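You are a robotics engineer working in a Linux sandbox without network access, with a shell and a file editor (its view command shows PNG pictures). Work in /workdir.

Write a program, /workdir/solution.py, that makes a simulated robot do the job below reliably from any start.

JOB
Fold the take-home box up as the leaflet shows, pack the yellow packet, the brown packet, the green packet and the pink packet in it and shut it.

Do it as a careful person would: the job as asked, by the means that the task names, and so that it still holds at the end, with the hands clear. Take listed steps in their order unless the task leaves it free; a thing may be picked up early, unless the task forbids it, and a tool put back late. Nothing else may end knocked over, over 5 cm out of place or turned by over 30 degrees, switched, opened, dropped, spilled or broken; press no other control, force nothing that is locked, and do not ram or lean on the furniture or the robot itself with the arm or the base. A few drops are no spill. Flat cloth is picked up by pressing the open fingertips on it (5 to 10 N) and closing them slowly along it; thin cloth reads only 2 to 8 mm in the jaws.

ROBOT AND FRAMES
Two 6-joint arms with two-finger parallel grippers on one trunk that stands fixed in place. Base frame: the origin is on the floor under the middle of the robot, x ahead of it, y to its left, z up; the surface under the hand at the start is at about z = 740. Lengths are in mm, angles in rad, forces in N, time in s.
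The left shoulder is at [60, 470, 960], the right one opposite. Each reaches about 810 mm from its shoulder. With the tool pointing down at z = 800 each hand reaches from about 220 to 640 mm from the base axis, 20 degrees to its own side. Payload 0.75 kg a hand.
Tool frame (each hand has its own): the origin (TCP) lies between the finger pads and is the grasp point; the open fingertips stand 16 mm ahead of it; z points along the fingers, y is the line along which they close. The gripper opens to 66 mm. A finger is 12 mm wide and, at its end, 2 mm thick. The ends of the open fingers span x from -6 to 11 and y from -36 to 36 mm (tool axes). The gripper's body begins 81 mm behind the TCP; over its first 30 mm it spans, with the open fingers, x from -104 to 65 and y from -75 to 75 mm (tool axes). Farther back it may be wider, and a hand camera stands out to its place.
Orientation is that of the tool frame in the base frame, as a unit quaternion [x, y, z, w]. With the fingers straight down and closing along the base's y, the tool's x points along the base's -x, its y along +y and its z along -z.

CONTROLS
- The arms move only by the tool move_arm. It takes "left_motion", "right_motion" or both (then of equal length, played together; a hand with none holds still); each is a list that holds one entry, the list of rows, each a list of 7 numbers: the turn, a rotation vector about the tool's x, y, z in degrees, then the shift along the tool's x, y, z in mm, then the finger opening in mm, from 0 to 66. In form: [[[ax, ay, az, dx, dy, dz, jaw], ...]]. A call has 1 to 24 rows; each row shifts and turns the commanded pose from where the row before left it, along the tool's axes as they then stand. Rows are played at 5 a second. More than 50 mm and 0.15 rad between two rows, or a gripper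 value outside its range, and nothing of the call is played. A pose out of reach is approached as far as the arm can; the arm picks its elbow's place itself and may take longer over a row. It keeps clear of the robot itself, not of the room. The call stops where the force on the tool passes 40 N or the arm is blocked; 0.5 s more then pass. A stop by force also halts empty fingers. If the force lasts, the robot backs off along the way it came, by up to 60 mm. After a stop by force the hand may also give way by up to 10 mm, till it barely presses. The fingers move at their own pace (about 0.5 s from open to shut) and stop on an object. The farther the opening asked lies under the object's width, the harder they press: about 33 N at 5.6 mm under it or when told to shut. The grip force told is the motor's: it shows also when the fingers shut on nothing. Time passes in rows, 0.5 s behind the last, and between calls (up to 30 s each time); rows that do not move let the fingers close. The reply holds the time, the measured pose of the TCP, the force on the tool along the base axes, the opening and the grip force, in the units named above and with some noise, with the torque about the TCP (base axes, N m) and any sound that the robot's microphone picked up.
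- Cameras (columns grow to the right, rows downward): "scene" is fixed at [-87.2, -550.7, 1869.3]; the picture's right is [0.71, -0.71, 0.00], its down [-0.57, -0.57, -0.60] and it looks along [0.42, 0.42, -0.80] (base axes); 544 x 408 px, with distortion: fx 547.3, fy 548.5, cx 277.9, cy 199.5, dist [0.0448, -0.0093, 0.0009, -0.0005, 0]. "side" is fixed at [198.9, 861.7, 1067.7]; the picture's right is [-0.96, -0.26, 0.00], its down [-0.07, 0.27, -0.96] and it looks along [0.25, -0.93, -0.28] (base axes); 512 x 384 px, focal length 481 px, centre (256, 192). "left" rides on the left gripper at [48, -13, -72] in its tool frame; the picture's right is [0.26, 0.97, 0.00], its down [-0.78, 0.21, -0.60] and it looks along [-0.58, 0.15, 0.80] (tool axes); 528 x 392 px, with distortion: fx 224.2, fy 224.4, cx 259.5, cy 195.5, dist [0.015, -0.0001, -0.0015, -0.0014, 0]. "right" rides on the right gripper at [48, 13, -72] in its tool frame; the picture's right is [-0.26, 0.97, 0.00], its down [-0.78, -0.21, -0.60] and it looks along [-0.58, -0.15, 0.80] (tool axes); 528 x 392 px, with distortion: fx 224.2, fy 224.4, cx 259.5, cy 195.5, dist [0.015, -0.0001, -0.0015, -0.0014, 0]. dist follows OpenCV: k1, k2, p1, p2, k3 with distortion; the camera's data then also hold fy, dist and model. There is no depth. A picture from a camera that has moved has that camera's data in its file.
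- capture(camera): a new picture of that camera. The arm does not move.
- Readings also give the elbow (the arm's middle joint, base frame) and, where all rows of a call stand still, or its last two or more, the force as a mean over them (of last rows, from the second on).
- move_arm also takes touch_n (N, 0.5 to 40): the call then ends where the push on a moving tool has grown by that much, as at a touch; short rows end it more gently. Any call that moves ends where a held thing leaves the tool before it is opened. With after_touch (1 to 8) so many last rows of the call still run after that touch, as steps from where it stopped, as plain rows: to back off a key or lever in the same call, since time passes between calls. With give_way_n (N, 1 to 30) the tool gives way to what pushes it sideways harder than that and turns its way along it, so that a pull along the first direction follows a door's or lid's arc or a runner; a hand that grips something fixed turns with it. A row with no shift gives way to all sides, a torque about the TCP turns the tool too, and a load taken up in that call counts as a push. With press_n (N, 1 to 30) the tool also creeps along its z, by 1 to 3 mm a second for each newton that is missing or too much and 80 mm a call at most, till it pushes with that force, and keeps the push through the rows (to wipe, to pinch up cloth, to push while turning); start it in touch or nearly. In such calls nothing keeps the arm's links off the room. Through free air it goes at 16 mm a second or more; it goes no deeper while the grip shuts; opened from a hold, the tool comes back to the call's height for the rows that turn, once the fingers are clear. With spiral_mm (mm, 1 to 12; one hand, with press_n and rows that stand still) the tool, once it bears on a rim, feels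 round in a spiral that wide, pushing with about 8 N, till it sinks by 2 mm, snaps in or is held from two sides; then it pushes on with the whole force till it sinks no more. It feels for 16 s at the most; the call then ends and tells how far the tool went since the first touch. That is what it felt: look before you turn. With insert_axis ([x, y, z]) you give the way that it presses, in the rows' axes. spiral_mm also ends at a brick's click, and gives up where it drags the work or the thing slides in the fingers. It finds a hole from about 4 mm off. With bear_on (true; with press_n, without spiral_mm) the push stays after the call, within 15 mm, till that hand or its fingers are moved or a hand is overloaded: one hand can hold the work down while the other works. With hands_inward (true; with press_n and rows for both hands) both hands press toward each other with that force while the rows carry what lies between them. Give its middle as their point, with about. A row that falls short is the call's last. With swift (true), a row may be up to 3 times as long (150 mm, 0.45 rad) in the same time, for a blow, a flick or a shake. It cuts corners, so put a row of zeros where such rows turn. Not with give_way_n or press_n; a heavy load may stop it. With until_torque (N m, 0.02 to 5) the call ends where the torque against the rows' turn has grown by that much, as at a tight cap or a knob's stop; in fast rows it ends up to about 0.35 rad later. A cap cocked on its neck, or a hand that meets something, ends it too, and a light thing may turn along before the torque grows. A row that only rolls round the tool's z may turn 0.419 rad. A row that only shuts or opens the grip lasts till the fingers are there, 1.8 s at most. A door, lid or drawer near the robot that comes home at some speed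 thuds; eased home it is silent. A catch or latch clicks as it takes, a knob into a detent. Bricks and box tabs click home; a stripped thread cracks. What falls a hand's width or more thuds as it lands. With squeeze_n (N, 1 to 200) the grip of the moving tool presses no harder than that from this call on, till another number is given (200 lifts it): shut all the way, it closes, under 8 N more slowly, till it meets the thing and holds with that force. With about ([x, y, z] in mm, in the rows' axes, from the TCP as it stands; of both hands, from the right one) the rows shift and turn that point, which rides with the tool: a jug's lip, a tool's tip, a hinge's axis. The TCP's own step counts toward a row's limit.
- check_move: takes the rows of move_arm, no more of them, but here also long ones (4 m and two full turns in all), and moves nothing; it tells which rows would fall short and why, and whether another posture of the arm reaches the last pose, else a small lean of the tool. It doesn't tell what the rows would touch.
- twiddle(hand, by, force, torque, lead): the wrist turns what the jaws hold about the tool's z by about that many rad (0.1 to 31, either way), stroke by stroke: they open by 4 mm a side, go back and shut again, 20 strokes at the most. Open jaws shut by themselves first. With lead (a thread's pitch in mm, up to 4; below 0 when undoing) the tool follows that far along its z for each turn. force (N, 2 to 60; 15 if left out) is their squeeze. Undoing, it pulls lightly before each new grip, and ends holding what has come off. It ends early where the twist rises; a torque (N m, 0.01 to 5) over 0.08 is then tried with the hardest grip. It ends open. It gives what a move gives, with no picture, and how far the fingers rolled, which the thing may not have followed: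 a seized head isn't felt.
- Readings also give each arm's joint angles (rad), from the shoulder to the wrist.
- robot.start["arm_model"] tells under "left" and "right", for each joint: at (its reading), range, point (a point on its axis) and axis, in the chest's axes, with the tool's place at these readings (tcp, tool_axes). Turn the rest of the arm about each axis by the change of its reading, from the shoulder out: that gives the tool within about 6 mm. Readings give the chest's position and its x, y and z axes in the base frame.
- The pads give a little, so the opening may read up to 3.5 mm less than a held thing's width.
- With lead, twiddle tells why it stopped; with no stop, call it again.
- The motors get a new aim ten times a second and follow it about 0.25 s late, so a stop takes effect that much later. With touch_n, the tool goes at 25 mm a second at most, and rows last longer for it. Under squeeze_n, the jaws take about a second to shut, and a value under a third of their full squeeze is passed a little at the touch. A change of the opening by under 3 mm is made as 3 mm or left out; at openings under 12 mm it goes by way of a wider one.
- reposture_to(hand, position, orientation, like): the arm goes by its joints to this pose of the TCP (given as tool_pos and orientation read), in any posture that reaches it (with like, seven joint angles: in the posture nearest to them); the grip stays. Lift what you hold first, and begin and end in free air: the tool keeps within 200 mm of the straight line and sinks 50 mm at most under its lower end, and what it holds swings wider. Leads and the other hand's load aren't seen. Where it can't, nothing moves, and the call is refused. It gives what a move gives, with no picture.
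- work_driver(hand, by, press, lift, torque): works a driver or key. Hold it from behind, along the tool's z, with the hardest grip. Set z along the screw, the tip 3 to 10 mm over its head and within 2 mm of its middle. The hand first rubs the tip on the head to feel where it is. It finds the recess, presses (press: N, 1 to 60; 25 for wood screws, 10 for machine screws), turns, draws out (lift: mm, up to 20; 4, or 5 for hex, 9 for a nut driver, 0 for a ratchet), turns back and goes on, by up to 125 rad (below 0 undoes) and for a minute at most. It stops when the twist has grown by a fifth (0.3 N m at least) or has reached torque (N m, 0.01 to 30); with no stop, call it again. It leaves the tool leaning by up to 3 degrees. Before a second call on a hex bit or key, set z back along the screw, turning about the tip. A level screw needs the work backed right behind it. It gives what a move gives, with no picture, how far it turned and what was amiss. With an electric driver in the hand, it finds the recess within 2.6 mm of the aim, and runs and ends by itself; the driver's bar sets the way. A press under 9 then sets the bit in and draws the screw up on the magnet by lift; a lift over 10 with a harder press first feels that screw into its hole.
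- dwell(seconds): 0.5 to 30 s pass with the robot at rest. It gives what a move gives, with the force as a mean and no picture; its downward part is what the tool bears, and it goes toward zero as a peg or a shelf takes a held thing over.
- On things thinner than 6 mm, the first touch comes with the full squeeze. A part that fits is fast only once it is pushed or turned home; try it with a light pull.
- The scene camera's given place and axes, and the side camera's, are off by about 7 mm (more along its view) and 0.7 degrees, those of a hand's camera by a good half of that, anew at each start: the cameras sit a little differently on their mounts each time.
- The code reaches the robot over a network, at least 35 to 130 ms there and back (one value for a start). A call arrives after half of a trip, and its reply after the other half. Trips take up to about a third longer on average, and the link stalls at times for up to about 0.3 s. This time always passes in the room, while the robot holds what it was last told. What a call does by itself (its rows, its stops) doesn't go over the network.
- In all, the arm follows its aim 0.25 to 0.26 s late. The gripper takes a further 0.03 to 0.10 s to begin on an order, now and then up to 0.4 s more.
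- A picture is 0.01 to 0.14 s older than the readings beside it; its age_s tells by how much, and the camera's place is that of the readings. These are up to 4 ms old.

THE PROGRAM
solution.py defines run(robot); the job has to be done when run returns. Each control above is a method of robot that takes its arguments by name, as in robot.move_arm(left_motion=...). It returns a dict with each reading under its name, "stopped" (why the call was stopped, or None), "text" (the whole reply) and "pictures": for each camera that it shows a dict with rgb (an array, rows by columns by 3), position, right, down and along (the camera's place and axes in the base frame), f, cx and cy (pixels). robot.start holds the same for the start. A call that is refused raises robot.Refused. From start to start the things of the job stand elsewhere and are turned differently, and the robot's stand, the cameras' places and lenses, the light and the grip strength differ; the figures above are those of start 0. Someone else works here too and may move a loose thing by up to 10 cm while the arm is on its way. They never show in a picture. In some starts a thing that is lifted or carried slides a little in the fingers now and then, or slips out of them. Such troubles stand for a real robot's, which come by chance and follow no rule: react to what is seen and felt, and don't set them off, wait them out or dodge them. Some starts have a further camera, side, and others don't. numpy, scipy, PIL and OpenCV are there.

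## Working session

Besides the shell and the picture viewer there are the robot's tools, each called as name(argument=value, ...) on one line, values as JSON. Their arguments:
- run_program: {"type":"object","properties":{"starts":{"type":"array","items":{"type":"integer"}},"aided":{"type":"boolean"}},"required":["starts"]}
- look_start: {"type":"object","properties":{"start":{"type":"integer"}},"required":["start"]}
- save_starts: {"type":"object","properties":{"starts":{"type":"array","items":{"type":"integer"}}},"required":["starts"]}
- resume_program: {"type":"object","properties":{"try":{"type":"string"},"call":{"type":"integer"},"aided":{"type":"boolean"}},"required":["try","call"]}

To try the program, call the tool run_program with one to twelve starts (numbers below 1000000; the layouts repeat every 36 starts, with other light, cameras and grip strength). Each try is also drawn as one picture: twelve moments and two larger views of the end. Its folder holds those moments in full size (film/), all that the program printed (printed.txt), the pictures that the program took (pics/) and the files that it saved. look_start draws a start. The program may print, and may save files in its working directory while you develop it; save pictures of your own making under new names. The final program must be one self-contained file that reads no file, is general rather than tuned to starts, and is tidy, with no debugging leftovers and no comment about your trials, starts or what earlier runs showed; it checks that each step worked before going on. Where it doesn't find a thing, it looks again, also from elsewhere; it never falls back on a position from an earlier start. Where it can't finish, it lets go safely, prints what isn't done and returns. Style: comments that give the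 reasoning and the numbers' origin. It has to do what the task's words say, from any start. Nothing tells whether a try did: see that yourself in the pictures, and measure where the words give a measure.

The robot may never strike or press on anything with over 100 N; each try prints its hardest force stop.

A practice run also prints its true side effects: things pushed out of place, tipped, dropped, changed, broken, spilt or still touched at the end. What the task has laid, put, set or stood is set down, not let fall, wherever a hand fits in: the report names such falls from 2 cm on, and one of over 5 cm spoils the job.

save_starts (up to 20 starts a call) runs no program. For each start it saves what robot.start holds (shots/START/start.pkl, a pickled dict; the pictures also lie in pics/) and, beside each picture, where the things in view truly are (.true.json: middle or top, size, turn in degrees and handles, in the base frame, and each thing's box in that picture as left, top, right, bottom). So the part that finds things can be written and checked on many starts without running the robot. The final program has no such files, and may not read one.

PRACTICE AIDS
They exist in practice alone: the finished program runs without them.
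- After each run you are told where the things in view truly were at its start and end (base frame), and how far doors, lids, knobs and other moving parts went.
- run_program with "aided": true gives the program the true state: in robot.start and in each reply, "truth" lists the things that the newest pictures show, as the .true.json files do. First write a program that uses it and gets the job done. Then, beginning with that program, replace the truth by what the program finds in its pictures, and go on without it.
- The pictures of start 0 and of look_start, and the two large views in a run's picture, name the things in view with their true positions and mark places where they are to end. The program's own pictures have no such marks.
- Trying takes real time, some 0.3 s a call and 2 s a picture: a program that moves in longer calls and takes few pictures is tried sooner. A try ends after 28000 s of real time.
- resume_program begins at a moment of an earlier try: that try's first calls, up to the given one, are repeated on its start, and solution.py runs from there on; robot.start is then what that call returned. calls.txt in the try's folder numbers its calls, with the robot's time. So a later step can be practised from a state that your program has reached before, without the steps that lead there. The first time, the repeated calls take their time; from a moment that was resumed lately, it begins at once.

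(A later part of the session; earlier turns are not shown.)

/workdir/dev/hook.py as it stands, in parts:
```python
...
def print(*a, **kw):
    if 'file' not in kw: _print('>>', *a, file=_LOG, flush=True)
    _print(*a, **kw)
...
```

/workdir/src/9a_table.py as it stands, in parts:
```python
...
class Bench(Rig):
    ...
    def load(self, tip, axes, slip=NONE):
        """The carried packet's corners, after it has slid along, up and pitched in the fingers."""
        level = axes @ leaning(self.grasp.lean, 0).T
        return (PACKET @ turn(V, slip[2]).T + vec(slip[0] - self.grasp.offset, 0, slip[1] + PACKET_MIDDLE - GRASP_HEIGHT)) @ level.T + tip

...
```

```bash
cd /workdir && cat > t29.py <<'E'
import pickle,sys,numpy as np
np.set_printoptions(suppress=True,linewidth=200,precision=2)
for f in pickle.load(open(f'runs/{sys.argv[1]}/free.pkl','rb')):
    if int(sys.argv[2])<=f['n']<=int(sys.argv[3]): print(f['n'],f['arm'],'want',f['wanted'],'got',f['joints'],'tip',f['tip'].round(),'err',f['err'].round())
E
python3 t29.py 070_start29 10 70; cat src/8_plan.py
```

```text
11 left want [0.39 0.23 1.62 0.18 1.29 1.56] got [0.39 0.23 1.62 0.18 1.29 1.56] tip [430. 275. 944.] err [0. 1. 2.]
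11 right want [0.93 0.32 1.64 0.02 0.81 0.95] got [0.93 0.33 1.64 0.02 0.81 0.95] tip [357. -60. 911.] err [ 1. -2. -3.]
15 left want [ 0.14 -0.21  2.09  0.66  1.16  1.68] got [ 0.14 -0.2   2.09  0.67  1.16  1.67] tip [ 361.  300. 1001.] err [-0.  1. -3.]
16 right want [0.62 1.02 0.49 0.09 1.69 0.63] got [0.62 1.01 0.5  0.1  1.68 0.63] tip [ 506. -139.  868.] err [0. 2. 4.]
19 right want [ 0.73  0.67  1.16 -0.14  1.1  -2.37] got [ 0.73  0.68  1.15 -0.14  1.12 -2.37] tip [ 500. -126.  868.] err [ 0. -1. -2.]
22 right want [0.62 1.04 0.45 0.09 1.72 0.63] got [0.62 1.05 0.43 0.09 1.72 0.63] tip [ 508. -139.  868.] err [-1.  2. -2.]
24 right want [0.63 1.02 0.72 0.09 1.46 0.62] got [0.63 1.06 0.75 0.09 1.45 0.62] tip [ 499. -135.  799.] err [ -7.  -5. -27.]
27 right want [0.29 0.04 1.91 0.55 0.99 1.7 ] got [0.29 0.01 1.92 0.55 0.99 1.7 ] tip [ 413. -266.  961.] err [-2. -0.  9.]
31 right want [0.62 1.02 0.48 0.08 1.7  0.63] got [0.62 1.02 0.46 0.08 1.71 0.63] tip [ 507. -140.  868.] err [2. 1. 7.]
34 right want [ 0.73  0.67  1.16 -0.14  1.1  -2.37] got [ 0.74  0.66  1.17 -0.14  1.1  -2.37] tip [ 500. -125.  868.] err [-0. -0.  2.]
37 right want [0.62 1.04 0.45 0.08 1.72 0.62] got [0.62 1.04 0.45 0.09 1.71 0.62] tip [ 508. -139.  868.] err [-1.  1. -2.]
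52 right want [0.62 1.08 0.45 0.09 1.75 0.64] got [0.62 1.08 0.41 0.07 1.76 0.64] tip [ 510. -137.  868.] err [ -8.  -6. -10.]
54 right want [0.63 1.02 0.72 0.09 1.46 0.62] got [0.63 1.02 0.73 0.09 1.47 0.62] tip [ 499. -136.  799.] err [-2. -1. -1.]
57 right want [0.29 0.04 1.91 0.55 0.99 1.7 ] got [0.28 0.03 1.93 0.57 0.98 1.69] tip [ 413. -266.  961.] err [-2. -1.  1.]
61 right want [0.62 1.03 0.47 0.08 1.7  0.63] got [0.62 1.01 0.49 0.07 1.68 0.64] tip [ 508. -140.  868.] err [2. 2. 3.]


# ---------------------------------------------------------------------------- planning grasps

GRASP_HEIGHT = 9.0                  # under the packet's middle: from its shoulders it would pop out
# The hand behind the fingers, from the robot's description and its pictures: for the finger
# rail, the camera and the bulky camera mount, the middle and half sizes in the tool's axes,
# counted from the fingertips.
HAND_BLOCKS = np.array([[(0, 0, -110), (24, 75, 14)], [(48, 0, -92), (17, 29, 18)],
                        [(-64, 0, -138), (44, 23, 23)]])
HAND_CORNERS = (HAND_BLOCKS[:, None, 0] + HAND_BLOCKS[:, None, 1] * np.array(
    [(x, y, z) for x in (-1, 1) for y in (-1, 1) for z in (-1, 1)])).reshape(-1, 3)


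def hand_gap(aim, points):
    """About how far the hand stays from the nearest of the points (in the room)."""
    local = (points - aim.tip) @ aim.axes
    x, out, up = local[:, 0], abs(local[:, 1]) - aim.jaw / 2, -local[:, 2]
    fingers = np.max([-up, up - 97, -6 - 0.4 * up - x, x - 5 - 0.25 * up, -out, out - 1.5 - 0.42 * up], axis=0)
    blocks = (abs(local[:, None] - HAND_BLOCKS[:, 0]) - HAND_BLOCKS[:, 1]).max(-1)
    table = (HAND_CORNERS @ aim.axes.T + aim.tip)[:, 2].min() - TABLE
    return min(fingers.min(initial=table), blocks.min(initial=table))


def packet_surface(pose):
    """A packet as an obstacle: a little slimmer than it is, as a finger may nudge its flank."""
    return Place(*pose).world([(x, y, z) for x in range(-68, 69, 8) for y, z in
                               ((-13, 10), (-11, 20), (-6, 24), (6, 24), (11, 20), (13, 10))])


def box_rims(box):
    turns, shifts = box.frames()
    points = np.einsum('mij,mj->mi', turns[MARK_PANEL], MARK_AT) + shifts[MARK_PANEL]
    return points[points[:, 2] > TABLE + 8]


# How a packet is taken: the hand's lean along it, the jaws' skew to it and their tilt about it
# (shutting turns the packet square), how far from its middle, towards the hand, and the opening.
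Grasp = namedtuple('Grasp', 'lean skew tilt offset opening')


def awkwardness(grasp):
    """How many mm of room for the fingers it is worth giving up to avoid such a grasp."""
    return (grasp.lean / 4 + abs(grasp.skew) + 2 * abs(grasp.tilt) + 1.5 * grasp.offset + 54 - grasp.opening) / 8


GRASPS = sorted(itertools.starmap(Grasp, itertools.product(
    (10, 20, 30, 38, 45), (0, -12, 12, -24, 24, -34, 34), (0, -14, 14), (0, 24), (54, 41))), key=awkwardness)


def grasp_aim(pose, end, grasp, jaw, floor=0.0):
    """The aim (in the room) at a packet, with the hand leaning to the one or the other end."""
    place = Place(*pose[:2], pose[2] + end)
    return Aim(place.world(vec(grasp.offset, 0, floor + GRASP_HEIGHT)),
               place.axes @ turn(U, grasp.tilt) @ leaning(grasp.lean, grasp.skew), jaw)


def descent_gap(aim, obstacles):
    near = obstacles[np.linalg.norm(obstacles - aim.tip, axis=1) < 280]
    return min(hand_gap(aim._replace(tip=aim.tip + UP * h), near) for h in (0, 15, 40, 80))


def roll(arm, aim):
    """About how far the wrist is turned from the middle of its range."""
    return wrap(heading(aim.axes[:, 1]) - 90 - heading(aim.tip - arm.pivot[0]))


def can_reach(arm, aim):
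    """Whether the arm gets to the aim with some play left in its joints."""
    wrist = aim.tip - 216 * aim.axes[:, 2]
    if norm((wrist - arm.pivot[0])[:2]) > 600:      # beyond this the shoulder is at its stop
        return False
    joints, miss = arm.posture(aim)
    return miss < 1 and joints[4] > 0.12 and abs(joints[5]) < 2.95


def ways_to_take(arm, pose, obstacles, plain=False):
    """For each lean the best grasp and its aim, the best of them first. 8 mm are room enough."""
    best = {}
    for grasp, end in itertools.product(GRASPS, (0, 180)):
        needed = best.get(grasp.lean, (-99,))[0] + awkwardness(grasp) + 0.01
        if needed > 8 or plain and (grasp.offset or grasp.tilt or abs(grasp.skew) > 24 or grasp.lean > 38):
            continue
        aim = grasp_aim(pose, end, grasp, grasp.opening + abs(grasp.skew) / 3)
        gap = min(descent_gap(aim, obstacles), 8)
        if gap > max(needed, 1) and can_reach(arm, aim):
            best[grasp.lean] = gap - awkwardness(grasp), grasp, aim
    return [way[1:] for way in sorted(best.values(), key=lambda way: -way[0])]


def way_to_put(arm, grasp, take, pose, obstacles, floor=0.0):
    """The aim at which a packet that was taken so is set down with the least turning, or None."""
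    aims = [grasp_aim(pose, end, grasp._replace(skew=0, tilt=0), 37.0, floor) for end in (0, 180)]
    for aim in sorted(aims, key=lambda aim: abs(roll(arm, aim) - roll(arm, take))):
        # In the box a finger may brush a wall, which gives way.
        if descent_gap(aim, obstacles) > (-4 if floor else 1) and can_reach(arm, aim):
            return aim
    return None


class Plan:
    """The free room on the table, as a map of distances from what is in the way."""
    CELL = 4.0
    CORNER = vec(150, -520)

    def __init__(self, shapes):
        free = np.ones((200, 200), np.uint8)
        for shape in shapes:
            cells = (np.asarray(shape)[:, :2] - self.CORNER) / self.CELL
            cv2.fillConvexPoly(free, cv2.convexHull(np.int32(np.round(cells))), 0)
        self.distance = np.minimum(cv2.distanceTransform(free, cv2.DIST_L2, 5), 999) * self.CELL

    def room(self, poses, half=58.0):
        """For packets at these poses, the gap between so much of their length and anything else."""
        poses = np.atleast_2d(poses)
        yaw = np.radians(poses[:, 2])
        spine = poses[:, None, :2] + np.linspace(-half, half, 7)[:, None] * np.c_[np.cos(yaw), np.sin(yaw)][:, None]
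        return sample(self.distance, (spine - self.CORNER) / self.CELL).min(1) - 17


def rectangle(place, u0, u1, v0, v1):
    return place.world([(u, v, 0) for u in (u0, u1) for v in (v0, v1)])


def work_space(*poses):
    """What has to be free of packets: the blank's way through these poses, and room for the
    hands at the last one."""
    way = [Box(*(a + (b - a) * t)).outlines() for a, b in zip(poses, poses[1:]) for t in np.linspace(0, 1, 6)]
    swept = [np.vstack(pair) for a, b in zip(way, way[1:]) for pair in zip(a, b)]
    return swept + [rectangle(Place(*poses[-1]), *room)
                    for room in ((-158, 158, -135, 340), (-90, 110, -165, 0), (-25, 25, -200, 0))]


def halfway(pose, goal):
    """Where the left hand leaves a blank that it has fetched into the right one's reach: hardly
    turned, and with its middle (at v = 68) in line with the goal."""
    return vec(goal[0] + 68 * np.sin(np.radians(pose[2])), min(pose[1], goal[1] + 70), pose[2])


def parking_places(shapes, movers, others, table, leaflet, shoulder):
    """Poses in which the first of the packets to be moved lies on the table, out of the way, and
    leaves places for the later ones. The handiest come first."""
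    near, end = table
    off_table = Plan([rectangle(ROOM, 0, near + 2, -600, 600), rectangle(ROOM, 0, 1000, -600, end + 2)])
    fixed = Plan(shapes + [rectangle(Place(*leaflet), -10, 400, -LEAFLET_HALF - 10, LEAFLET_HALF + 10)])
    poses = np.array(list(itertools.product(range(220, 720, 8), range(-430, 100, 6), range(0, 180, 15))), float)
    # Each gap should be roomy, and has to be above nothing. A crimped end may overhang.
    gaps = np.array([fixed.room(poses), off_table.room(poses, 36), off_table.room(poses) + 22])
    # The hand reaches farther where it can lean back along the packet.
    out = poses[:, :2] - shoulder[:2]
    spare = 560 + 115 * np.cos(np.radians(heading(out.T) - poses[:, 2])) ** 2 - np.linalg.norm(out, axis=1)
    fit = (gaps > 0).all(0) & (spare > 0)
    poses = poses[fit]
    plain_cost = (np.maximum([[12], [12], [34]] - gaps, 0).sum(0) + 0.1 * np.maximum(40 - spare, 0))[fit]

    def options(source, lying, count):
        packets = Plan([packet_points(pose) for pose in lying])
        their_fingers = Plan([rectangle(Place(*pose), -14, 14, -30, 30) for pose in lying])
        gaps = np.array([packets.room(poses) - 3, packets.room(poses, 12) - 15, their_fingers.room(poses)])
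        cost = plain_cost + np.maximum(12 - gaps, 0).sum(0) + 0.01 * np.linalg.norm((poses - source)[:, :2], axis=1)
        cost[(gaps <= 0).any(0)] = np.inf
        for _ in range(count):      # the best ones that differ clearly
            if not np.isfinite(cost).any():
                return
            yield cost.min(), (pose := poses[cost.argmin()])
            cost[np.linalg.norm((poses - pose)[:, :2], axis=1) + abs(wrap(poses[:, 2] - pose[2], 180)) < 32] = np.inf

    plans = [(0.0, [])]
    for k, source in enumerate(movers):
        plans = sorted(((cost + more, placed + [pose]) for cost, placed in plans
                        for more, pose in options(source, placed + movers[k + 1:] + others, 8 if k else 50)),
                       key=lambda plan: plan[0])[:50]
    return [vec(*pose) for pose in dict.fromkeys(tuple(placed[0]) for _, placed in plans)]
```

View /workdir/runs/070_start29/film.png

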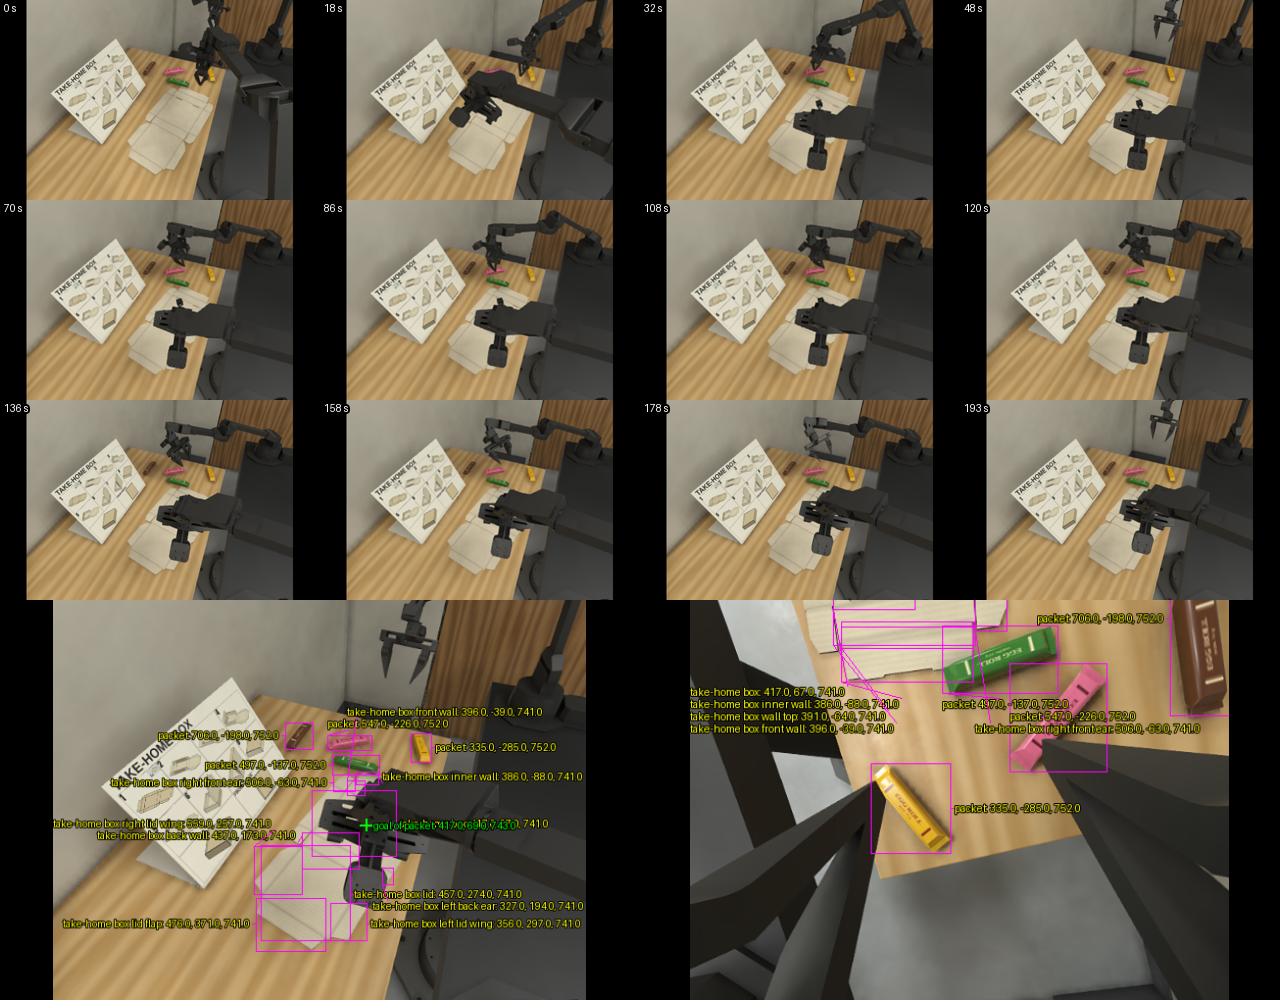

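```bash
cd /workdir && cat src/5_cal.py; python3 - <<'E'
import json,glob
for f in sorted(glob.glob('/workdir/runs/070_start29/pics/*right*.json'))[:12]:
    d=json.load(open(f)); print(f[-18:],{k:d[k] for k in ('position','along','age_s') if k in d})
E
```

```text
# --------------------------------------------------------------------------------- calibration
# The flat blank is the calibration target. Each picture of it says where that camera was
# relative to it; the arms' errors, the cameras' mounts and the blank's places are solved together.

SCENE_SPREAD = np.repeat([8.0, 0.012], 3)
FINGER_CORNER = vec(4.5, 33.5, 0)   # the open finger's leading corner, from the fingertips' middle
Sighting = namedtuple('Sighting', 'camera told place position axes weight')


class Cameras:
    def __init__(self, arms):
        self.arms = arms
        self.scene = np.zeros(6)
        self.white = {}
        self.sightings, self.places, self.corners = [], [], {}

    def view(self, camera, picture):
        """A view in its calibrated place. The robot must not have moved since its last reading."""
        view = View(camera, picture)
        if camera in self.arms:
            arm = self.arms[camera]
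            tip, axes = arm.pose(calibration=np.zeros(18))
            view.told = arm.joints, (view.position - tip) @ axes, axes.T @ view.axes
        else:
            view.told = None, view.position, view.axes
        self.locate(view)
        return view

    def locate(self, view):
        if view.camera in self.white:
            view.balance(self.white[view.camera] - view.white)
        view.position, view.axes = self.pose(view.camera, view.told, self.errors())

    def errors(self):
        return {'scene': self.scene, **{name: arm.calibration for name, arm in self.arms.items()}}

    def pose(self, camera, told, errors):
        (joints, position, axes), c = told, errors[camera]
        if joints is None:
            return position + c[:3], rot(c[3:]) @ axes
        tip, tool = self.arms[camera].pose(joints, c)
        return tip + tool @ (position + c[6:9]), tool @ rot(c[9:12]) @ axes

    def find_fingertips(self, views):
        """Note where one hand's open fingertips show: that ties its camera to them. In the
        lightest of several pictures they are sure to stand dark against a light ground."""
        view = copy.copy(views[0])
        light = np.max([each.tone[..., LIGHT] for each in views], axis=0)
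        rows, columns = np.nonzero(light < -0.6)
        dark = np.c_[columns, rows]
        _, view.position, view.axes = view.told
        found = []
        for side in (vec(1, 1, 1), vec(1, -1, 1)):
            corner = view.pixels(FINGER_CORNER * side)
            # The corner's two edges run back along the fingertip's end and up the finger.
            way = sum(unit(corner - view.pixels((FINGER_CORNER + edge) * side))
                      for edge in (vec(-9, 0, 0), vec(2.5, 4.2, -10)))
            near = dark[np.linalg.norm(dark - corner, axis=1) < 30]
            if len(near):
                found.append((FINGER_CORNER * side, near[(near @ way).argmax()]))
        self.corners[view.camera] = view, found

    def add(self, box, view, slack):
        """Fit a view, up to `slack` degrees off, to the flat blank and keep it if it fits."""
        if view.camera in self.arms:
            search_turn(box, view, slack)
        else:
            seen = copy.deepcopy(box)
            search_place(seen, view, 4.5 * slack, 3 * (slack // 6))
            view.position, view.axes = box.world(seen.local(view.position)), box.axes @ seen.axes.T @ view.axes
        white = card_tone(box, view)
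        if white is None:
            return False
        view.balance(white)
        information = align(copy.deepcopy(box), [view], np.full(STATE, 1e-3), (15, 0.06),
                            (16, 12, 9, 7, 5, 4, 3, 2, 2))[STATE:, STATE:]
        found, expected = support(box, [view])
        if expected < 50 or found < 0.55 * expected:
            return False
        self.white.setdefault(view.camera, view.white)
        # The joints are read in steps of 1.5 mrad, which blurs any view by about this much.
        doubt = np.linalg.inv(information + 1e-6 * np.eye(6)) + np.diag(np.repeat([0.4, 0.001], 3) ** 2)
        self.sightings.append(Sighting(view.camera, view.told, len(self.places) - 1,
                                       box.local(view.position), box.axes.T @ view.axes,
                                       np.linalg.cholesky(np.linalg.inv(doubt)).T))
        return True

    def solve(self):
        """Set the calibration that suits all sightings best; returns the blank's latest place."""
        spread = np.r_[SCENE_SPREAD, ARM_SPREAD, ARM_SPREAD, np.ones(3 * len(self.places))]

        def split(x):
            x = x * spread
            return {'scene': x[:6], 'left': x[6:24], 'right': x[24:42]}, x[42:].reshape(-1, 3)

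        def misfit(x):
            errors, places = split(x)
            misfits = [x[:42], 0.01 * (places - self.places).ravel()]
            for s in self.sightings:
                position, axes = self.pose(s.camera, s.told, errors)
                place = Place(*places[s.place])
                misfits.append(s.weight @ np.r_[position - place.world(s.position),
                                                logrot(axes @ (place.axes @ s.axes).T)])
            for camera, (view, found) in self.corners.items():
                c = errors[camera]
                view.position, view.axes = view.told[1] + c[6:9], rot(c[9:12]) @ view.told[2]
                misfits += [view.pixels(corner) - pixel for corner, pixel in found]
            return np.concatenate(misfits)

        now = self.errors()
        x = np.r_[now['scene'], now['left'], now['right'], np.ravel(self.places)] / spread
        for loss in ('linear', 'soft_l1'):
            x = least_squares(misfit, x, loss=loss, f_scale=2, ftol=1e-3, max_nfev=12).x
        errors, places = split(x)
        self.scene, self.places = errors['scene'], list(places)
        for name, arm in self.arms.items():
            arm.calibration = errors[name]
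            arm.aim = arm.aim._replace(tip=arm.pose(arm.wanted)[0], axes=arm.pose(arm.wanted)[1])
        return places[-1].copy()
ics/000_right.json {'position': [322.1, -244.0, 1134.2], 'along': [0.5699, -0.1572, -0.8066], 'age_s': 0.034}
ics/004_right.json {'position': [483.3, -328.9, 1109.2], 'along': [-0.1621, -0.2622, -0.9513], 'age_s': 0.027}
ics/008_right.json {'position': [303.5, -136.5, 1078.0], 'along': [0.6539, -0.1554, -0.7405], 'age_s': 0.037}
ics/011_right.json {'position': [426.2, -99.0, 1034.2], 'along': [-0.1487, 0.0127, -0.9888], 'age_s': 0.03}
ics/015_right.json {'position': [296.7, -72.9, 986.7], 'along': [0.7293, 0.0564, -0.6819], 'age_s': 0.026}
ics/020_right.json {'position': [476.5, -111.7, 967.1], 'along': [0.4952, -0.113, -0.8613], 'age_s': 0.035}
ics/024_right.json {'position': [526.6, -125.2, 969.0], 'along': [-0.3774, 0.1801, -0.9083], 'age_s': 0.043}
ics/028_right.json {'position': [478.4, -111.1, 961.7], 'along': [0.4862, -0.1236, -0.8651], 'age_s': 0.05}
ics/030_right.json {'position': [466.3, -112.2, 871.6], 'along': [0.4679, -0.1431, -0.8721], 'age_s': 0.027}
ics/034_right.json {'position': [422.3, -269.6, 1070.8], 'along': [-0.0827, -0.0797, -0.9934], 'age_s': 0.047}
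ics/038_right.json {'position': [479.5, -114.0, 971.1], 'along': [0.5042, -0.1216, -0.855], 'age_s': 0.046}
ics/042_right.json {'position': [524.5, -126.2, 973.6], 'along': [-0.3668, 0.1866, -0.9114], 'age_s': 0.051}
```

```bash
cd /workdir && python3 lg.py 070_start26 | tail -50 | cut -c1-240
```

```text
  LOOK 66 q=0.82 [353.8 74.6 5.3] err[-0.2 -0.4 0.2] 
  LOOK 80 q=0.83 [389.9 1.0 4.7] err[0.9 -1.0 -0.1] 
STEP call 80 t125 slide the blank into reach 
  LOOK 84 q=0.84 [389.8 1.2 4.9] err[0.8 -0.8 0.1] 
  LOOK 99 q=0.82 [400.4 -3.8 1.1] err[0.4 -0.8 -0.0] 
STEP call 99 t147 calibrate the arms 
STEP call 109 t159 fold the near side up 
  LOOK 115 q=0.90 [400.1 -3.1 1.0] err[0.1 -0.1 0.1] 
  LOOK 128 q=0.88 [400.2 -3.9 1.1] err[0.2 0.1 0.1] ns=22
STEP call 128 t187 fold the near side up 
  LOOK 140 q=0.85 [399.5 -4.7 0.9] err[0.5 0.3 -0.1] ns=91 nfe=-41(-36) nbe=-38
STEP call 140 t207 slide the box into reach 
  LOOK 146 q=0.82 [399.8 -6.0 0.9] err[0.8 -1.0 -0.0] nbe=-31(-36)
  LOOK 162 q=0.83 [380.7 -0.6 -0.3] err[-0.3 -1.6 0.0] 
STEP call 162 t235 fold the far side up 
  LOOK 168 q=0.88 [380.4 0.3 -0.4] err[0.4 0.3 -0.1] nfe=-37
  LOOK 180 q=0.86 [379.2 -0.7 -0.1] err[0.2 0.3 -0.1] fs=20
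STEP call 180 t262 fold the far side up 
  LOOK 193 q=0.84 [378.1 -1.1 0.6] err[0.1 -0.1 -0.0] fs=92 ffe=-41 fbe=-38(-41)
STEP call 193 t282 fold the far back ear in 
  LOOK 200 q=0.78 [378.4 -1.6 0.6] err[0.4 -0.6 0.0] 
  LOOK 213 q=0.81 [377.5 -1.4 1.1] err[0.5 -0.4 -0.2] nbe=-35? fs=88 fbe=83
STEP call 213 t322 fold the near back ear in 
  LOOK 225 q=0.83 [376.1 -0.8 2.0] err[1.1 0.2 0.1] ns=87 nbe=85
STEP call 225 t349 fold the far front ear in 
  LOOK 233 q=0.84 [375.7 -1.6 2.0] err[0.7 -0.6 0.1] 
  LOOK 246 q=0.80 [375.0 -1.9 1.4] err[1.0 -0.9 -0.2] ffe=86
STEP call 246 t392 fold the near front ear in 
  LOOK 258 q=0.74 [371.9 -2.8 1.7] err[-0.1 -0.8 0.2] nfe=87
STEP call 258 t419 fold the front wall 
  LOOK 265 q=0.74 [372.4 -1.9 1.7] err[0.4 -0.9 -0.2] 
  LOOK 278 q=0.80 [371.4 0.6 2.0] err[0.4 -0.4 0.1] fw=9(-0)* wt=1(15)*
STEP call 278 t447 fold the front wall 
  LOOK 285 q=0.77 [371.0 1.2 2.0] err[0.0 0.2 0.2] fw=41(30)* wt=6(25)* iw=6
STEP call 285 t461 fold the front wall 
  LOOK 306 q=0.65 [372.1 2.1 2.5] err[-0.9 0.1 -0.0] fw=28(48)* wt=35(25)* iw=33(5)*
STEP call 306 t493 fold the front wall 
  LOOK 327 q=0.70 [372.8 1.9 2.9] err[-0.2 -0.1 0.4] fw=25(50)* wt=68(25)* iw=69(5)*
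STEP call 327 t526 fold the front wall 
  LOOK 348 q=0.63 [372.9 2.0 2.9] err[-0.1 -0.0 0.0] fw=23(50)* wt=68(23)* iw=68(5)*
STEP call 348 t560 fold the front wall 
  LOOK 369 q=0.64 [373.8 2.2 3.4] err[-0.2 0.2 -0.1] fw=27(51)* wt=66(24)* iw=66(5)*
STEP call 369 t592 fold the front wall 
  LOOK 390 q=0.66 [374.1 1.9 3.5] err[0.1 -0.1 0.0] fw=28(52)* wt=64(23)* iw=65(5)*
STEP call 390 t626 fold the front wall 
  LOOK 411 q=0.67 [374.5 1.9 3.8] err[-0.5 -0.1 0.0] fw=26(52)* wt=62(22)* iw=60(5)*
STEP call 411 t659 fold the front wall 
>> too many
>> STOPPED by hook
>> calls 411 t659 steps 25 last: fold the front wall | T[375 2 3] ns=86 nfe=85 nbe=86 fs=86 ffe=85 fbe=85 fw=52 wt=22 iw=5
```

```bash
cd /workdir && python3 lg.py 070_start26 265 328 | cut -c1-200; cat src/9b_fold.py
```

```text
  LOOK 265 q=0.74 [372.4 -1.9 1.7] err[0.4 -0.9 -0.2] 
  PACKET 265 yellow [286 -210 134] 0.91 err[1 -0 -0] z12 tilt0
  PACKET 265 brown [429 -225 15] 0.81 err[1 1 0] z12 tilt0
  PACKET 265 green [433 -290 -0] 0.97 err[0 0 -0] z12 tilt0
  PACKET 265 pink [557 -192 95] 0.97 err[-1 1 0] z12 tilt0
266 t429 prise:1680 R[6 -155 75]d[1 -3 -1]F[1 1 2]w66   
267 t431 prise:1681 R[6 -153 17]d[1 -1 1]F[1 0 2]w66   
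268 t432 prise:1682 R[4 -155 2]d[-1 -3 -3]F[0 -1 12]w66 T[371 0 2]  
269 t434 prise:1692 R[6 -146 3]d[1 -2 1]F[-5 -12 13]w66   
270 t435 prise:1693 L[-1 34 6]d[-1 1 0]F[2 5 21]w0 R[7 -142 4]d[2 2 1]F[-5 -21 11]w66   
271 t439 prise:1698 R[7 -135 32]d[2 -5 -5]F[-3 -15 1]w66 T[372 0 2] fw=6 wt=14 iw=14 
272 t440 prise:1706 R[6 -127 38]d[1 0 -2]F[-1 -10 1]w66 T[372 1 2] fw=2 wt=30 iw=18 
273 t441 prise:1707 R[5 -122 41]d[0 5 1]F[0 -5 2]w66  wt=37 
274 t442 prise:1708 L[-2 34 6]d[-1 1 0]F[1 -3 20]w0 R[7 -153 43]d[2 1 -2]F[3 3 -1]w66  wt=15 iw=5 
275 t443 watch:1375 R[6 -154 73]d[1 -1 -2]F[0 -1 -3]w66   
276 t447 watch:1376 R[1 -140 114]d[1 0 -1]F[4 3 -2]w66 T[371 1 2]  
  LOOK 278 q=0.80 [371.4 0.6 2.0] err[0.4 -0.4 0.1] fw=9(-0)* wt=1(15)*
  PACKET 278 yellow [286 -211 134] 0.92 err[1 -1 -0] z12 tilt0
  PACKET 278 brown [429 -225 15] 0.78 err[1 1 0] z12 tilt0
  PACKET 278 green [433 -290 -0] 0.95 err[0 0 -0] z12 tilt0
  PACKET 278 pink [557 -192 95] 0.95 err[-1 1 0] z12 tilt0
STEP call 278 t447 fold the front wall 
279 t451 raise_front:1903 R[0 -153 68]d[0 0 -1]F[0 0 2]w66   
280 t453 raise_front:1904 R[2 -151 16]d[2 0 3]F[0 -1 2]w66   
281 t457 raise_front:1905 R[2 -50 81]d[2 1 2]F[-2 -5 2]w66  fw=64 wt=51 iw=15 
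282 t458 raise_front:1906 R[0 -56 104]d[0 0 -1]F[3 4 -2]w66  fw=30 wt=25 iw=5 
283 t461 watch:1376 R[1 -137 115]d[1 2 0]F[4 3 -2]w66   
  LOOK 285 q=0.77 [371.0 1.2 2.0] err[0.0 0.2 0.2] fw=41(30)* wt=6(25)* iw=6
  PACKET 285 yellow [286 -210 134] 0.92 err[1 -0 -0] z12 tilt0
  PACKET 285 brown [429 -225 15] 0.82 err[1 1 0] z12 tilt0
  PACKET 285 green [433 -289 -0] 0.96 err[0 1 -0] z12 tilt0
  PACKET 285 pink [558 -191 95] 0.96 err[-0 2 0] z12 tilt0
STEP call 285 t461 fold the front wall 
286 t464 press:1127 L[-1 32 5]d[-2 2 0]F[1 0 15]w0   
287 t467 roll_front:1927 R[0 -185 104]d[0 1 -1]F[3 2 -2]w43   
288 t469 roll_front:1928 R[1 -177 26]d[1 0 1]F[-2 -2 2]w43   
289 t471 roll_front:1929 R[-1 -103 68]d[-1 2 3]F[-2 -4 2]w43  nfe=87 ffe=87 fw=66 wt=39 iw=10 
290 t472 roll_front:1941 R[-1 -80 53]d[-1 3 -1]F[-1 -5 4]w51 T[372 1 2] fw=76 wt=25 iw=6 
291 t474 roll_front:1941 R[-1 -79 31]d[-1 -7 -9]F[-3 -5 1]w44  fw=67 
292 t476 roll_front:1941 R[1 -80 20]d[1 -5 -5]F[-5 -7 2]w31  fw=76 
293 t478 lock_front:1946 R[5 -74 11]d[5 -2 1]F[-4 -8 3]w35  nfe=89 ffe=89 fw=82 
294 t479 lock_front:1948 R[5 -77 11]d[5 -2 1]F[5 3 -2]w26 T[372 2 2] fw=86 wt=28 
295 t480 lock_front:1948 R[4 -79 11]d[4 -1 1]F[5 3 -3]w20   
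296 t481 lock_front:1948 R[4 -82 12]d[4 -1 2]F[4 3 0]w14  wt=26 
297 t483 lock_front:1948 R[4 -88 13]d[4 -5 3]F[0 -3 1]w3  wt=15 iw=3 
298 t484 press:1127    
299 t485 lock_front:1956 L[1 33 5]d[0 4 0]F[-2 5 13]w0 R[5 -86 13]d[5 -4 3]F[-8 -14 7]w2  fw=89 wt=10 
300 t486 lock_front:1961 R[6 -87 14]d[1 -1 1]F[0 2 -4]w2   
301 t487 lock_front:1962 R[7 -86 14]d[2 0 0]F[2 5 -3]w29 T[373 2 3] nfe=87 ffe=87 fw=68 wt=19 
302 t488 lock_front:1963 R[9 -88 61]d[3 -1 -1]F[1 0 -3]w29  wt=23 
303 t490 watch:1375 R[9 -88 75]d[3 -1 0]F[0 -1 -3]w28  fw=66 wt=25 iw=5 
304 t493 watch:1376 R[0 -104 115]d[0 0 0]F[5 3 -1]w66  nfe=85 ffe=85 fw=48 
  LOOK 306 q=0.65 [372.1 2.1 2.5] err[-0.9 0.1 -0.0] fw=28(48)* wt=35(25)* iw=33(5)*
  PACKET 306 yellow [286 -210 134] 0.91 err[1 -0 -0] z12 tilt0
  PACKET 306 brown [429 -225 15] 0.81 err[1 1 0] z12 tilt0
  PACKET 306 green [433 -290 -0] 0.97 err[-0 0 -0] z12 tilt0
  PACKET 306 pink [557 -194 96] 0.96 err[-1 -1 1] z12 tilt0
STEP call 306 t493 fold the front wall 
307 t496 press:1127 L[-1 33 5]d[-1 4 0]F[2 0 14]w0   
308 t499 roll_front:1927 R[-1 -111 106]d[-1 1 1]F[4 2 -3]w66   
309 t501 roll_front:1928 R[1 -99 22]d[1 3 0]F[-2 -2 2]w66   
310 t503 roll_front:1929 R[-2 -63 60]d[-2 2 1]F[-5 -6 4]w66  nfe=90 ffe=90 fw=91 
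311 t505 roll_front:1939 R[-1 -77 50]d[-1 0 0]F[-2 -4 1]w47  nfe=88 ffe=88 fw=80 
312 t507 roll_front:1941 R[-3 -76 33]d[-3 -4 -7]F[-3 -5 1]w41  fw=74 
313 t508 roll_front:1941 R[1 -76 22]d[1 -2 -3]F[-4 -7 2]w32  fw=83 
314 t510 lock_front:1946 R[6 -78 12]d[6 -6 2]F[-3 -7 2]w35  fw=77 
315 t511 lock_front:1948 R[4 -80 10]d[4 -5 0]F[5 3 -3]w26  fw=80 
316 t513 lock_front:1948 R[4 -84 10]d[4 -6 0]F[4 4 -3]w20  fw=78 
317 t514 lock_front:1948 R[4 -86 10]d[4 -5 0]F[2 2 -3]w14  fw=80 wt=23 
318 t515 lock_front:1948 R[3 -87 11]d[3 -4 1]F[2 1 0]w2  fw=88 wt=10 
319 t516 press:1127 L[0 32 6]d[0 3 0]F[-3 3 13]w0   
320 t517 lock_front:1956 R[4 -87 11]d[4 -5 1]F[-6 -9 2]w2   
321 t519 lock_front:1961 R[5 -87 11]d[0 -1 0]F[3 7 -4]w2   
322 t520 lock_front:1962 R[9 -92 11]d[4 -5 1]F[3 3 -3]w28  nfe=86 ffe=86 fw=64 wt=20 
323 t522 lock_front:1963 R[8 -93 62]d[4 -6 0]F[0 -1 -3]w28  fs=86 wt=22 
324 t523 watch:1375 R[8 -92 75]d[3 -5 0]F[0 0 -2]w28  wt=24 
325 t526 watch:1376 R[0 -109 114]d[0 -5 -1]F[4 3 -2]w66  fw=50 
  LOOK 327 q=0.70 [372.8 1.9 2.9] err[-0.2 -0.1 0.4] fw=25(50)* wt=68(25)* iw=69(5)*
  PACKET 327 yellow [286 -210 134] 0.93 err[1 -0 -0] z12 tilt0
  PACKET 327 brown [429 -226 15] 0.81 err[1 0 -0] z12 tilt0
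  PACKET 327 green [433 -289 -0] 0.97 err[0 1 -0] z12 tilt0
  PACKET 327 pink [557 -193 96] 0.95 err[-1 0 1] z12 tilt0
STEP call 327 t526 fold the front wall 
328 t529 press:1127    


# ------------------------------------------------------------------------------------- folding
# A crease springs back to about 0.57 of the farthest that it was bent, once that was held for
# some seconds; so each is bent well past its place.

SET = 0.57
# For each short flap: the angles at which it may rest, and how hard it resists at its edge (N).
# The lid's flap has to stay short of square: springing against the front wall, it holds the lid.
Flap = namedtuple('Flap', 'low best high resistance')
FLAPS = {'far side': Flap(83, 89, 96, 6.0), 'near side': Flap(83, 89, 96, 6.0),
         'far wing': Flap(84, 89, 100, 6.0), 'near wing': Flap(84, 89, 100, 6.0),
         'flap': Flap(48, 57, 67, 6.0)}
Hinge = namedtuple('Hinge', 'point out length')


class Folder(Bench):
    def __init__(self, robot):
        super().__init__(robot)
        self.farthest = {}          # how far each short flap has been bent

    def reached(self, arm, hinge):
        """The angle of a flap that the outer finger is pushing, from where that finger is."""
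        axes = self.box.axes.T @ arm.pose()[1]
        tip = self.tip(arm) + finger(axes, hinge.out, arm.width) - hinge.point
        return heading([tip @ hinge.out, tip[2]]) + np.degrees(MID / np.hypot(tip @ hinge.out, tip[2]))

    def prise(self, arm, holder, hinge, axes, press, lift, top):
        """Lift a flap off the table. No finger fits under it, so the inner face of one presses on
        its edge, towards the crease, and takes it up by friction; slowly at first, or it slips."""
        point, out, length = hinge
        offset = finger(axes, out, OPEN, corner=True)
        start = point + out * length - UP * MID - offset
        self.rise(arm, 70)
        self.fly({arm: Aim(start + out * 8 + UP * 70, axes, OPEN)})
        self.go(arm, start + out * 8 + UP * 10, step=25, learn=True)
        self.go(arm, Aim(start + out * 8, push=-UP * 6), step=5)
        felt = UP * np.clip(self.tip(arm)[2] - start[2], -4, 4)      # where the table is

        def at(angle, force):
            along, ahead = arc(out, UP, angle)
            return Aim(point + along * length - ahead * MID - offset + felt,
                       push=ahead * force - along * np.interp(angle, [8, 18], [14, press]))

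        down = -UP * (1.5 if out @ (V - U) > 0 else 4)      # going away from its shoulder, it digs in by itself
        arm.lifting = True
        self.go(arm, Aim(start + out * 7 + felt, push=down), Aim(start + felt, push=down - out * 6), step=3, still=0)
        self.play({arm: self.path(arm, *[Aim(start + felt, push=down - out * f) for f in (10, 15)]),
                   holder: self.braced(holder, out * 0.55 * press, 2)})
        arm.lifting = False
        shares = [0, 0.012, 0.024, 0.05, 0.07, 0.11, 0.14, 0.19, 0.24, 0.33, 0.43, 0.52, 0.62, 0.71, 0.81, 0.9]
        forces = lift * np.interp(shares, [0, 0.012, 0.024, 0.05, 0.24, 0.52], [-0.3, 0, 0, 0.2, 0.7, 1])
        self.go(arm, *[at(top * share, force) for share, force in zip(shares, forces)], still=0)
        for _ in range(4):
            tip = self.tip(arm) + offset - felt - point
            radius = np.hypot(tip @ out, tip[2])
            angle = heading([tip @ out, tip[2]]) + np.degrees(MID / length)
            if angle > top - 4 or radius < length - 10:         # there, or slipped off
                break
            lift += min(2, 0.15 * (top - angle))
            self.go(arm, at(top, lift), still=0)
        self.wait(1)
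        self.play({arm: self.path(arm, self.box.local(arm.aim.tip) + out * 12, start + out * 10 + UP * 40),
                   holder: self.braced(holder, NONE)}, still=0)

    def bend(self, arm, holder, hinge, axes, now, top, resistance):
        """Get a finger behind a lifted flap and push it over to `top`; returns how far it went."""
        point, out, length = hinge
        tilt = np.degrees(np.arcsin(-np.sign(axes[:, 1] @ out) * axes[2, 1])) + 4    # of the inner face
        face = arc(UP, out, tilt)[0]
        first = np.clip(now - 5, 12, 40) if now < 45 else now - 22

        def at(angle, extra=0.0):
            # First the flap's edge rides on the finger's face, then the fingertip on the flap.
            along, ahead = arc(out, UP, angle)
            steep = angle >= 90 - tilt
            lap = np.interp(angle, [50, 80], [min(length * np.sin(np.radians(first)) - 3, 12), 9])
            jaw = np.interp(angle, [40, 90], [OPEN, 16])
            if now < 45:
                force = resistance * length / (length - lap * steep) * np.clip((angle - first) / 18, 0, 1)
                inward = np.interp(angle, [30, 65], [8, 0])
            else:           # a crease that is already bent is soft up to where it was
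                force, inward = resistance * np.clip((angle - now) / (now / SET - now), 0, 1), 0
            tip = point + along * length - ahead * MID - (along if steep else face) * lap
            return Aim(tip - finger(axes, out, jaw, angle < 50), axes, jaw, ahead * (force + extra) - along * inward)

        start = at(first)._replace(push=NONE)
        self.rise(arm, 70)
        self.fly({arm: start._replace(tip=start.tip + out * 9 + UP * 60)})
        self.go(arm, start.tip + out * 7, step=15, learn=True)
        self.play({arm: self.path(arm, start._replace(push=-out * 2 * (now < 45)), at(first), step=4),
                   holder: self.braced(holder, out * 5, 4)}, still=0)
        slowly = first + vec(2, 5, 9, 14, 20, 27, 34, 41)
        angles = np.r_[slowly, np.arange(slowly[-1] + 13, top - 26, 14), top - 22, top - 16]
        self.go(arm, *[at(angle) for angle in angles if angle <= top - 16])
        # The rest by feel, since the soft arm is either behind or ahead of its aim.
        aim, extra, angle = top - 16, 0.0, self.reached(arm, hinge)
        gain = 0.1
        for _ in range(9):
            lack = top - angle
            if lack < 2.5:
                break
            extra += min(5, gain * lack) * (aim >= top)
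            aim = min(aim + 0.8 * lack, top)
            self.go(arm, at(aim, extra))
            angle = self.reached(arm, hinge)
            gain = min(0.8, gain * 2) if top - angle > 0.5 * lack else gain
        self.wait(2)
        angle = self.reached(arm, hinge)
        offset = finger(axes, out, 16)
        back = [point + arc(out, UP, a)[0] * (length - 2) - offset for a in np.linspace(top, min(85, SET * top), 4)]
        self.play({arm: self.path(arm, *back, back[-1] + out * 8 + UP * 35), holder: self.braced(holder, NONE)},
                  still=0)
        return angle

    def unbend(self, arm, hinge, axes, now, rest):
        """Push a flap that stands too far in outwards. Coming back from q it rests at 1.37 q + 9."""
        point, out, length = hinge

        def at(angle):
            along, ahead = arc(out, UP, angle)
            return Aim(point + along * (length - 9) + ahead * MID - finger(axes, -out, 30), axes, 30,
                       -ahead * np.interp(now - angle, [0, 35], [0, 3]))

        start, last = at(max(now, 90) + 20), (rest - 9) / 1.37
        self.rise(arm, 70)
        self.fly({arm: start._replace(tip=start.tip + UP * 50)})
        self.go(arm, start, step=20, learn=True)
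        self.go(arm, *[at(angle) for angle in np.linspace(now, last, 6)])
        self.wait(2)
        self.go(arm, at(now), start, still=0)

    def raise_flap(self, name):
        """Take a side, a wing or the lid's flap a stage nearer to its angle."""
        left, right, flap, panel = self.left, self.right, FLAPS[name], PANELS[name]
        side = name.endswith('side')
        spot, over = ((5, -5), 20) if side else ((0, 200), 240)
        if not right.holding:
            self.rise(left, 75)
            self.fly({left: viewing(leaning(40, 90), 0, over + 30, 250)})
        if self.hold(right, *spot, leaning(35, -85) if side else leaning(36, -92), 20):
            self.look()
        now = self.box[name]
        # The push goes through the holding fingertips, or the box would turn about them; the
        # hands then pass each other by a finger's breadth.
        u, v = self.tip(right)[:2] + [0, 17 if now < 10 else 35]
        if name == 'flap':
            point, axes = vec(u, *panel.crease[1:]), across(-12, 15)
        else:
            s = panel.out[0]
            point, axes = vec(panel.crease[0], v, MID), turn(V, 7 * s) @ leaning(30 if s > 0 else 20, 90)
        hinge = Hinge(point, panel.out, panel.length)
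        if now < 10:
            self.expect(name, 16, 0, 40)
            self.prise(left, right, hinge, axes, *((14, 5.5) if side else (15, 6.2)), 44)
        elif now < flap.low:
            self.expect(name, flap.best, 10, 115)
            for ear in ('front ear', 'back ear') if side else ():
                ear = name.replace('side', ear)
                self.expect(ear, self.box[ear] or -38, -60, 110)    # the table bends it back
            top = flap.best / SET
            if now > 45:
                top = min(self.farthest.get(name, now / SET) + (flap.best - now) / SET, 168)
            self.farthest[name] = self.bend(left, right, hinge, axes, now, top, flap.resistance)
        else:
            self.expect(name, flap.best, 30, 125)
            self.unbend(left, hinge, axes, now, flap.best)
        self.watch(left, 40, over, 230, name)

    def fold_ear(self, name):
        """Pinch an ear from above and swing it in about its crease. Pushing wouldn't do, as the
        side that carries it is softer than it is."""
        front = 'front' in name
        arm, holder = (self.right, self.left) if front else (self.left, self.right)
        view = arm, 30, -112 if front else 112, 235, name
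        if front and not holder.holding:
            self.stand_by(arm)
        if self.hold(holder, 0, *((45, leaning(33, 90)) if front else (-50, leaning(35, -90))), 12) or name in self.doubts:
            self.watch(*view)
        side = PANELS[PANELS[name].parent]
        up, inward = arc(side.out, UP, 88)
        foot = vec(side.crease[0], *PANELS[name].crease[1:])

        def at(angle, sign):
            along, ahead = arc(PANELS[name].out, inward, angle)
            return Aim(foot + up * 27 + along * 36, np.c_[np.cross(sign * ahead, -up), sign * ahead, -up])

        # Of the two ways round for the jaws, take the one that keeps the wrist off its stops.
        # Even so it can't follow an ear that is bent far back: the shutting jaws bring that in.
        now = self.box[name]
        angles = np.linspace(max(now, -15), 150, 12)
        sign = min((1, -1), key=lambda s: abs(arm.posture(self.to_room(at(angles.mean(), s), arm.aim))[0][5]))
        start = at(angles[0], sign)._replace(tip=at((now + angles[0]) / 2, sign).tip)
        self.expect(name, 85, -60, 115)
        self.rise(arm, 80)
        self.fly({arm: start._replace(tip=start.tip + UP * 55, jaw=56 if angles[0] < 50 else 36)})
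        self.go(arm, start, step=15, learn=True)
        self.go(arm, at(angles[0], sign)._replace(jaw=0), still=3)
        if arm.width > 0.5:
            self.go(arm, *[at(angle, sign) for angle in angles[1:]])
            self.wait(2.5)
            self.go(arm, *[at(angle, sign) for angle in np.linspace(150, 98, 5)[1:]], still=0)
        self.grip(arm, 24)
        self.watch(*view)

    def front_edge(self):
        """From the front's lowest crease to the middle of its free edge."""
        edge = self.box.outlines()[NAMES.index('inner wall')][2:].mean(0)
        return self.box.local(edge) - PANELS['front wall'].crease

    def rolled(self):
        return self.box['wall top'] + self.box['inner wall']

    def fold_front(self):
        """Take the front a stage on: off the table, up, or over the ears and home."""
        left, right = self.left, self.right
        if not left.holding:
            self.stand_by(right)
        if self.hold(left, 0, 38, leaning(33, 90), 19 if self.box['front wall'] < 25 else 12):
            self.watch(right, 30, -90, 220, 'front wall')
        wall, rolled, edge = self.box['front wall'], self.rolled(), self.front_edge()
        hinge = Hinge(PANELS['front wall'].crease, -V, norm(edge))
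        if edge[2] < 45 and rolled < 55 or wall < 15:
            self.expect('front wall', 2 if edge[2] < 8 else 45, 0, 75)
            self.expect('inner wall', 8, -3, 30)
            self.box['wall top'] = 8
            if edge[2] < 8:     # pressed on its edge, the front curls at its two weak creases
                self.prise(right, left, Hinge(PANELS['wall top'].crease, -V, 46.6), across(8, 8), 9, 3.5, 52)
            else:
                self.raise_front(hinge)
            self.watch(right, 30, -90, 220, 'front wall')
            return
        # Let go, the wall springs back to about 50 degrees, unless its tabs are in their slots.
        standing, self.clicks = wall > 80, 0
        self.expect('front wall', 89, 25, 95)
        self.expect('inner wall', 90, 0, 100)
        self.box['wall top'] = 90
        if standing:
            self.fly({right: Aim(vec(0, -76, 70), across(0), 36)})
        else:
            self.roll_front(hinge, heading([-edge[1], edge[2]]), wall, rolled)
        self.lock_front()
        if self.clicks or standing:
            # A press on the wall's top seats the tabs fully.
            self.go(right, Aim(vec(0, -81, 62), across(0), 0), still=2)
            self.go(right, vec(0, -81, 48), Aim(vec(0, -81, 46), push=-UP * 18), step=5, still=2)
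        self.watch(right, 30, -55, 220, 'front wall')
        if self.box['front wall'] > 80 and (self.clicks >= 2 or standing):
            self.box.lock()

    def raise_front(self, hinge):
        (point, out, length), axes = hinge, across(14, 15)
        offset, aims = finger(axes, out, OPEN), []
        for angle in range(10, 105, 12):
            (along, ahead), face = arc(out, UP, angle), arc(out, UP, max(angle, 72))[0]
            aims.append(Aim(point + along * length - ahead * MID - face * np.interp(angle, [10, 60], [11, 20]) - offset,
                            push=ahead * 3 - along * max(0, (60 - angle) / 12)))
        self.fly({self.right: Aim(point + out * (length + 9) + UP * 60 - offset, axes, OPEN)})
        self.go(self.right, point + out * (length + 7) + UP * 4 - offset, step=15, learn=True)
        self.go(self.right, *aims, still=8)
        self.go(self.right, aims[-1].tip + UP * 25 + out * 5, still=0)

    def roll_front(self, hinge, chord, wall, rolled):
        """Stand the front up against the ears and roll its upper part down behind them: the inner
        finger turns it over while the outer one keeps the wall upright."""
        arm, (point, out, length), axes = self.right, hinge, across(42)
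        # The inner wall's angle from flat, the hand's lean, and the opening that keeps the outer
        # finger at the wall, 10 mm under its top.
        stages = [(90, 42, 43), (105, 42, 51), (120, 44, 56), (135, 45, 51), (150, 39, 47), (165, 29, 45),
                  (180, 20, 42), (195, 14, 39), (210, 8, 35), (225, 4, 31)]
        if rolled < 55:     # still straight enough for the inner finger to push it up near its edge
            jaw, side, radius, first = 43, V, length - 11, chord - 15
        else:               # it passes under the inner finger while the outer one pushes the wall
            jaw, side, radius, first, stages = OPEN, out, 35, wall - 25, stages[4:]
        aims = []
        for angle in np.linspace(first, 90, 6):
            along, ahead = arc(out, UP, angle)
            tip = point + along * radius - ahead * 3
            opening = np.clip((tip[2] - 6) * 1.5, 0, jaw) if side is V else jaw     # clear of the table
            aims.append(Aim(tip - finger(axes, side, opening), axes, opening,
                            ahead * (3 if side is V else 6) * (angle > first + 15)))
        self.fly({arm: aims[0]._replace(tip=vec(0, aims[0].tip[1] - 15, 105))})
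        self.go(arm, aims[0].tip - V * 5, learn=True)
        self.go(arm, *aims[1:])
        aims = []
        for angle, lean, jaw in stages:
            along, ahead = arc(out, UP, angle)
            crease = point + UP * 43.1 + out * MID + arc(out, UP, min(angle, 180))[0] * 6.7
            push = vec(0, np.interp(angle, [90, 120, 150, 180], [3, 3.5, 2, 0]), 8 * ahead[2])
            if rolled >= 55:    # only the outer finger has to push, until the inner one gets there
                push = V * 5 + UP * push[2] * np.clip((angle - 80 - min(rolled, 115)) / 30, 0, 1)
            aims.append(Aim(crease + along * 29 - ahead * 2.5 - finger(across(lean), V, jaw), across(lean), jaw, push))
        if rolled >= 55:        # the jaws are quicker than the arm, and mustn't shove the box
            self.go(arm, self.box.local(arm.aim.tip) + out * 4, aims[0], step=3)
        for part in filter(None, (aims[:-6], aims[-6:-3], aims[-3:])):
            self.slide(arm, *part)

    def lock_front(self):
        """Pinch the double wall at its foot, and slide the fingers down it till the tabs click."""
        arm, foot = self.right, vec(0, -82, 10)
        self.slide(arm, Aim(foot + V * 10, across(0), 36), step=4, still=2)
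        for jaw in (26, 20, 14, 0):
            self.slide(arm, Aim(foot + V * (max(jaw, 10) / 2 - 6), jaw=jaw), still=2)
        # The tabs may stick on the base. Leaning the hand lifts the inner wall against the outer one.
        for lean in (8, 12, 16):
            if arm.width < 11.5:    # two layers of card and the ears between them
                break
            for axes in (across(lean), across(0)):
                self.slide(arm, Aim(foot, axes), still=5)
        self.press(self.left, 6)
        self.slide(arm, Aim(foot), still=2, squeeze_n=12)
        for force in (8, 12, 16, 19, 22):
            if self.clicks >= 2 or not 5 < arm.width < 13:
                break
            self.slide(arm, Aim(foot - UP * 2, push=-UP * force))
        self.slide(arm, Aim(self.tip(arm)))
        self.slide(arm, Aim(self.tip(arm), jaw=28), still=2, squeeze_n=200)
        self.rise(arm, 62)

    def shift(self, goal):
        """Slide the tray by its front wall."""
        arm, grip = self.right, vec(0, -83, 30)
        self.rise(arm, 70)
        self.fly({arm: Aim(grip + UP * 40, across(0, 12), 30)})
        self.go(arm, grip, step=20, learn=True)
        self.grip(arm, 0)
        self.stand_by(self.left)
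        self.box.pose = goal.copy()
        self.go(arm, Aim(grip, across(0, 12)), step=15, still=2)
        self.grip(arm, 26)
        self.watch(arm, 30, -20, 240)
```

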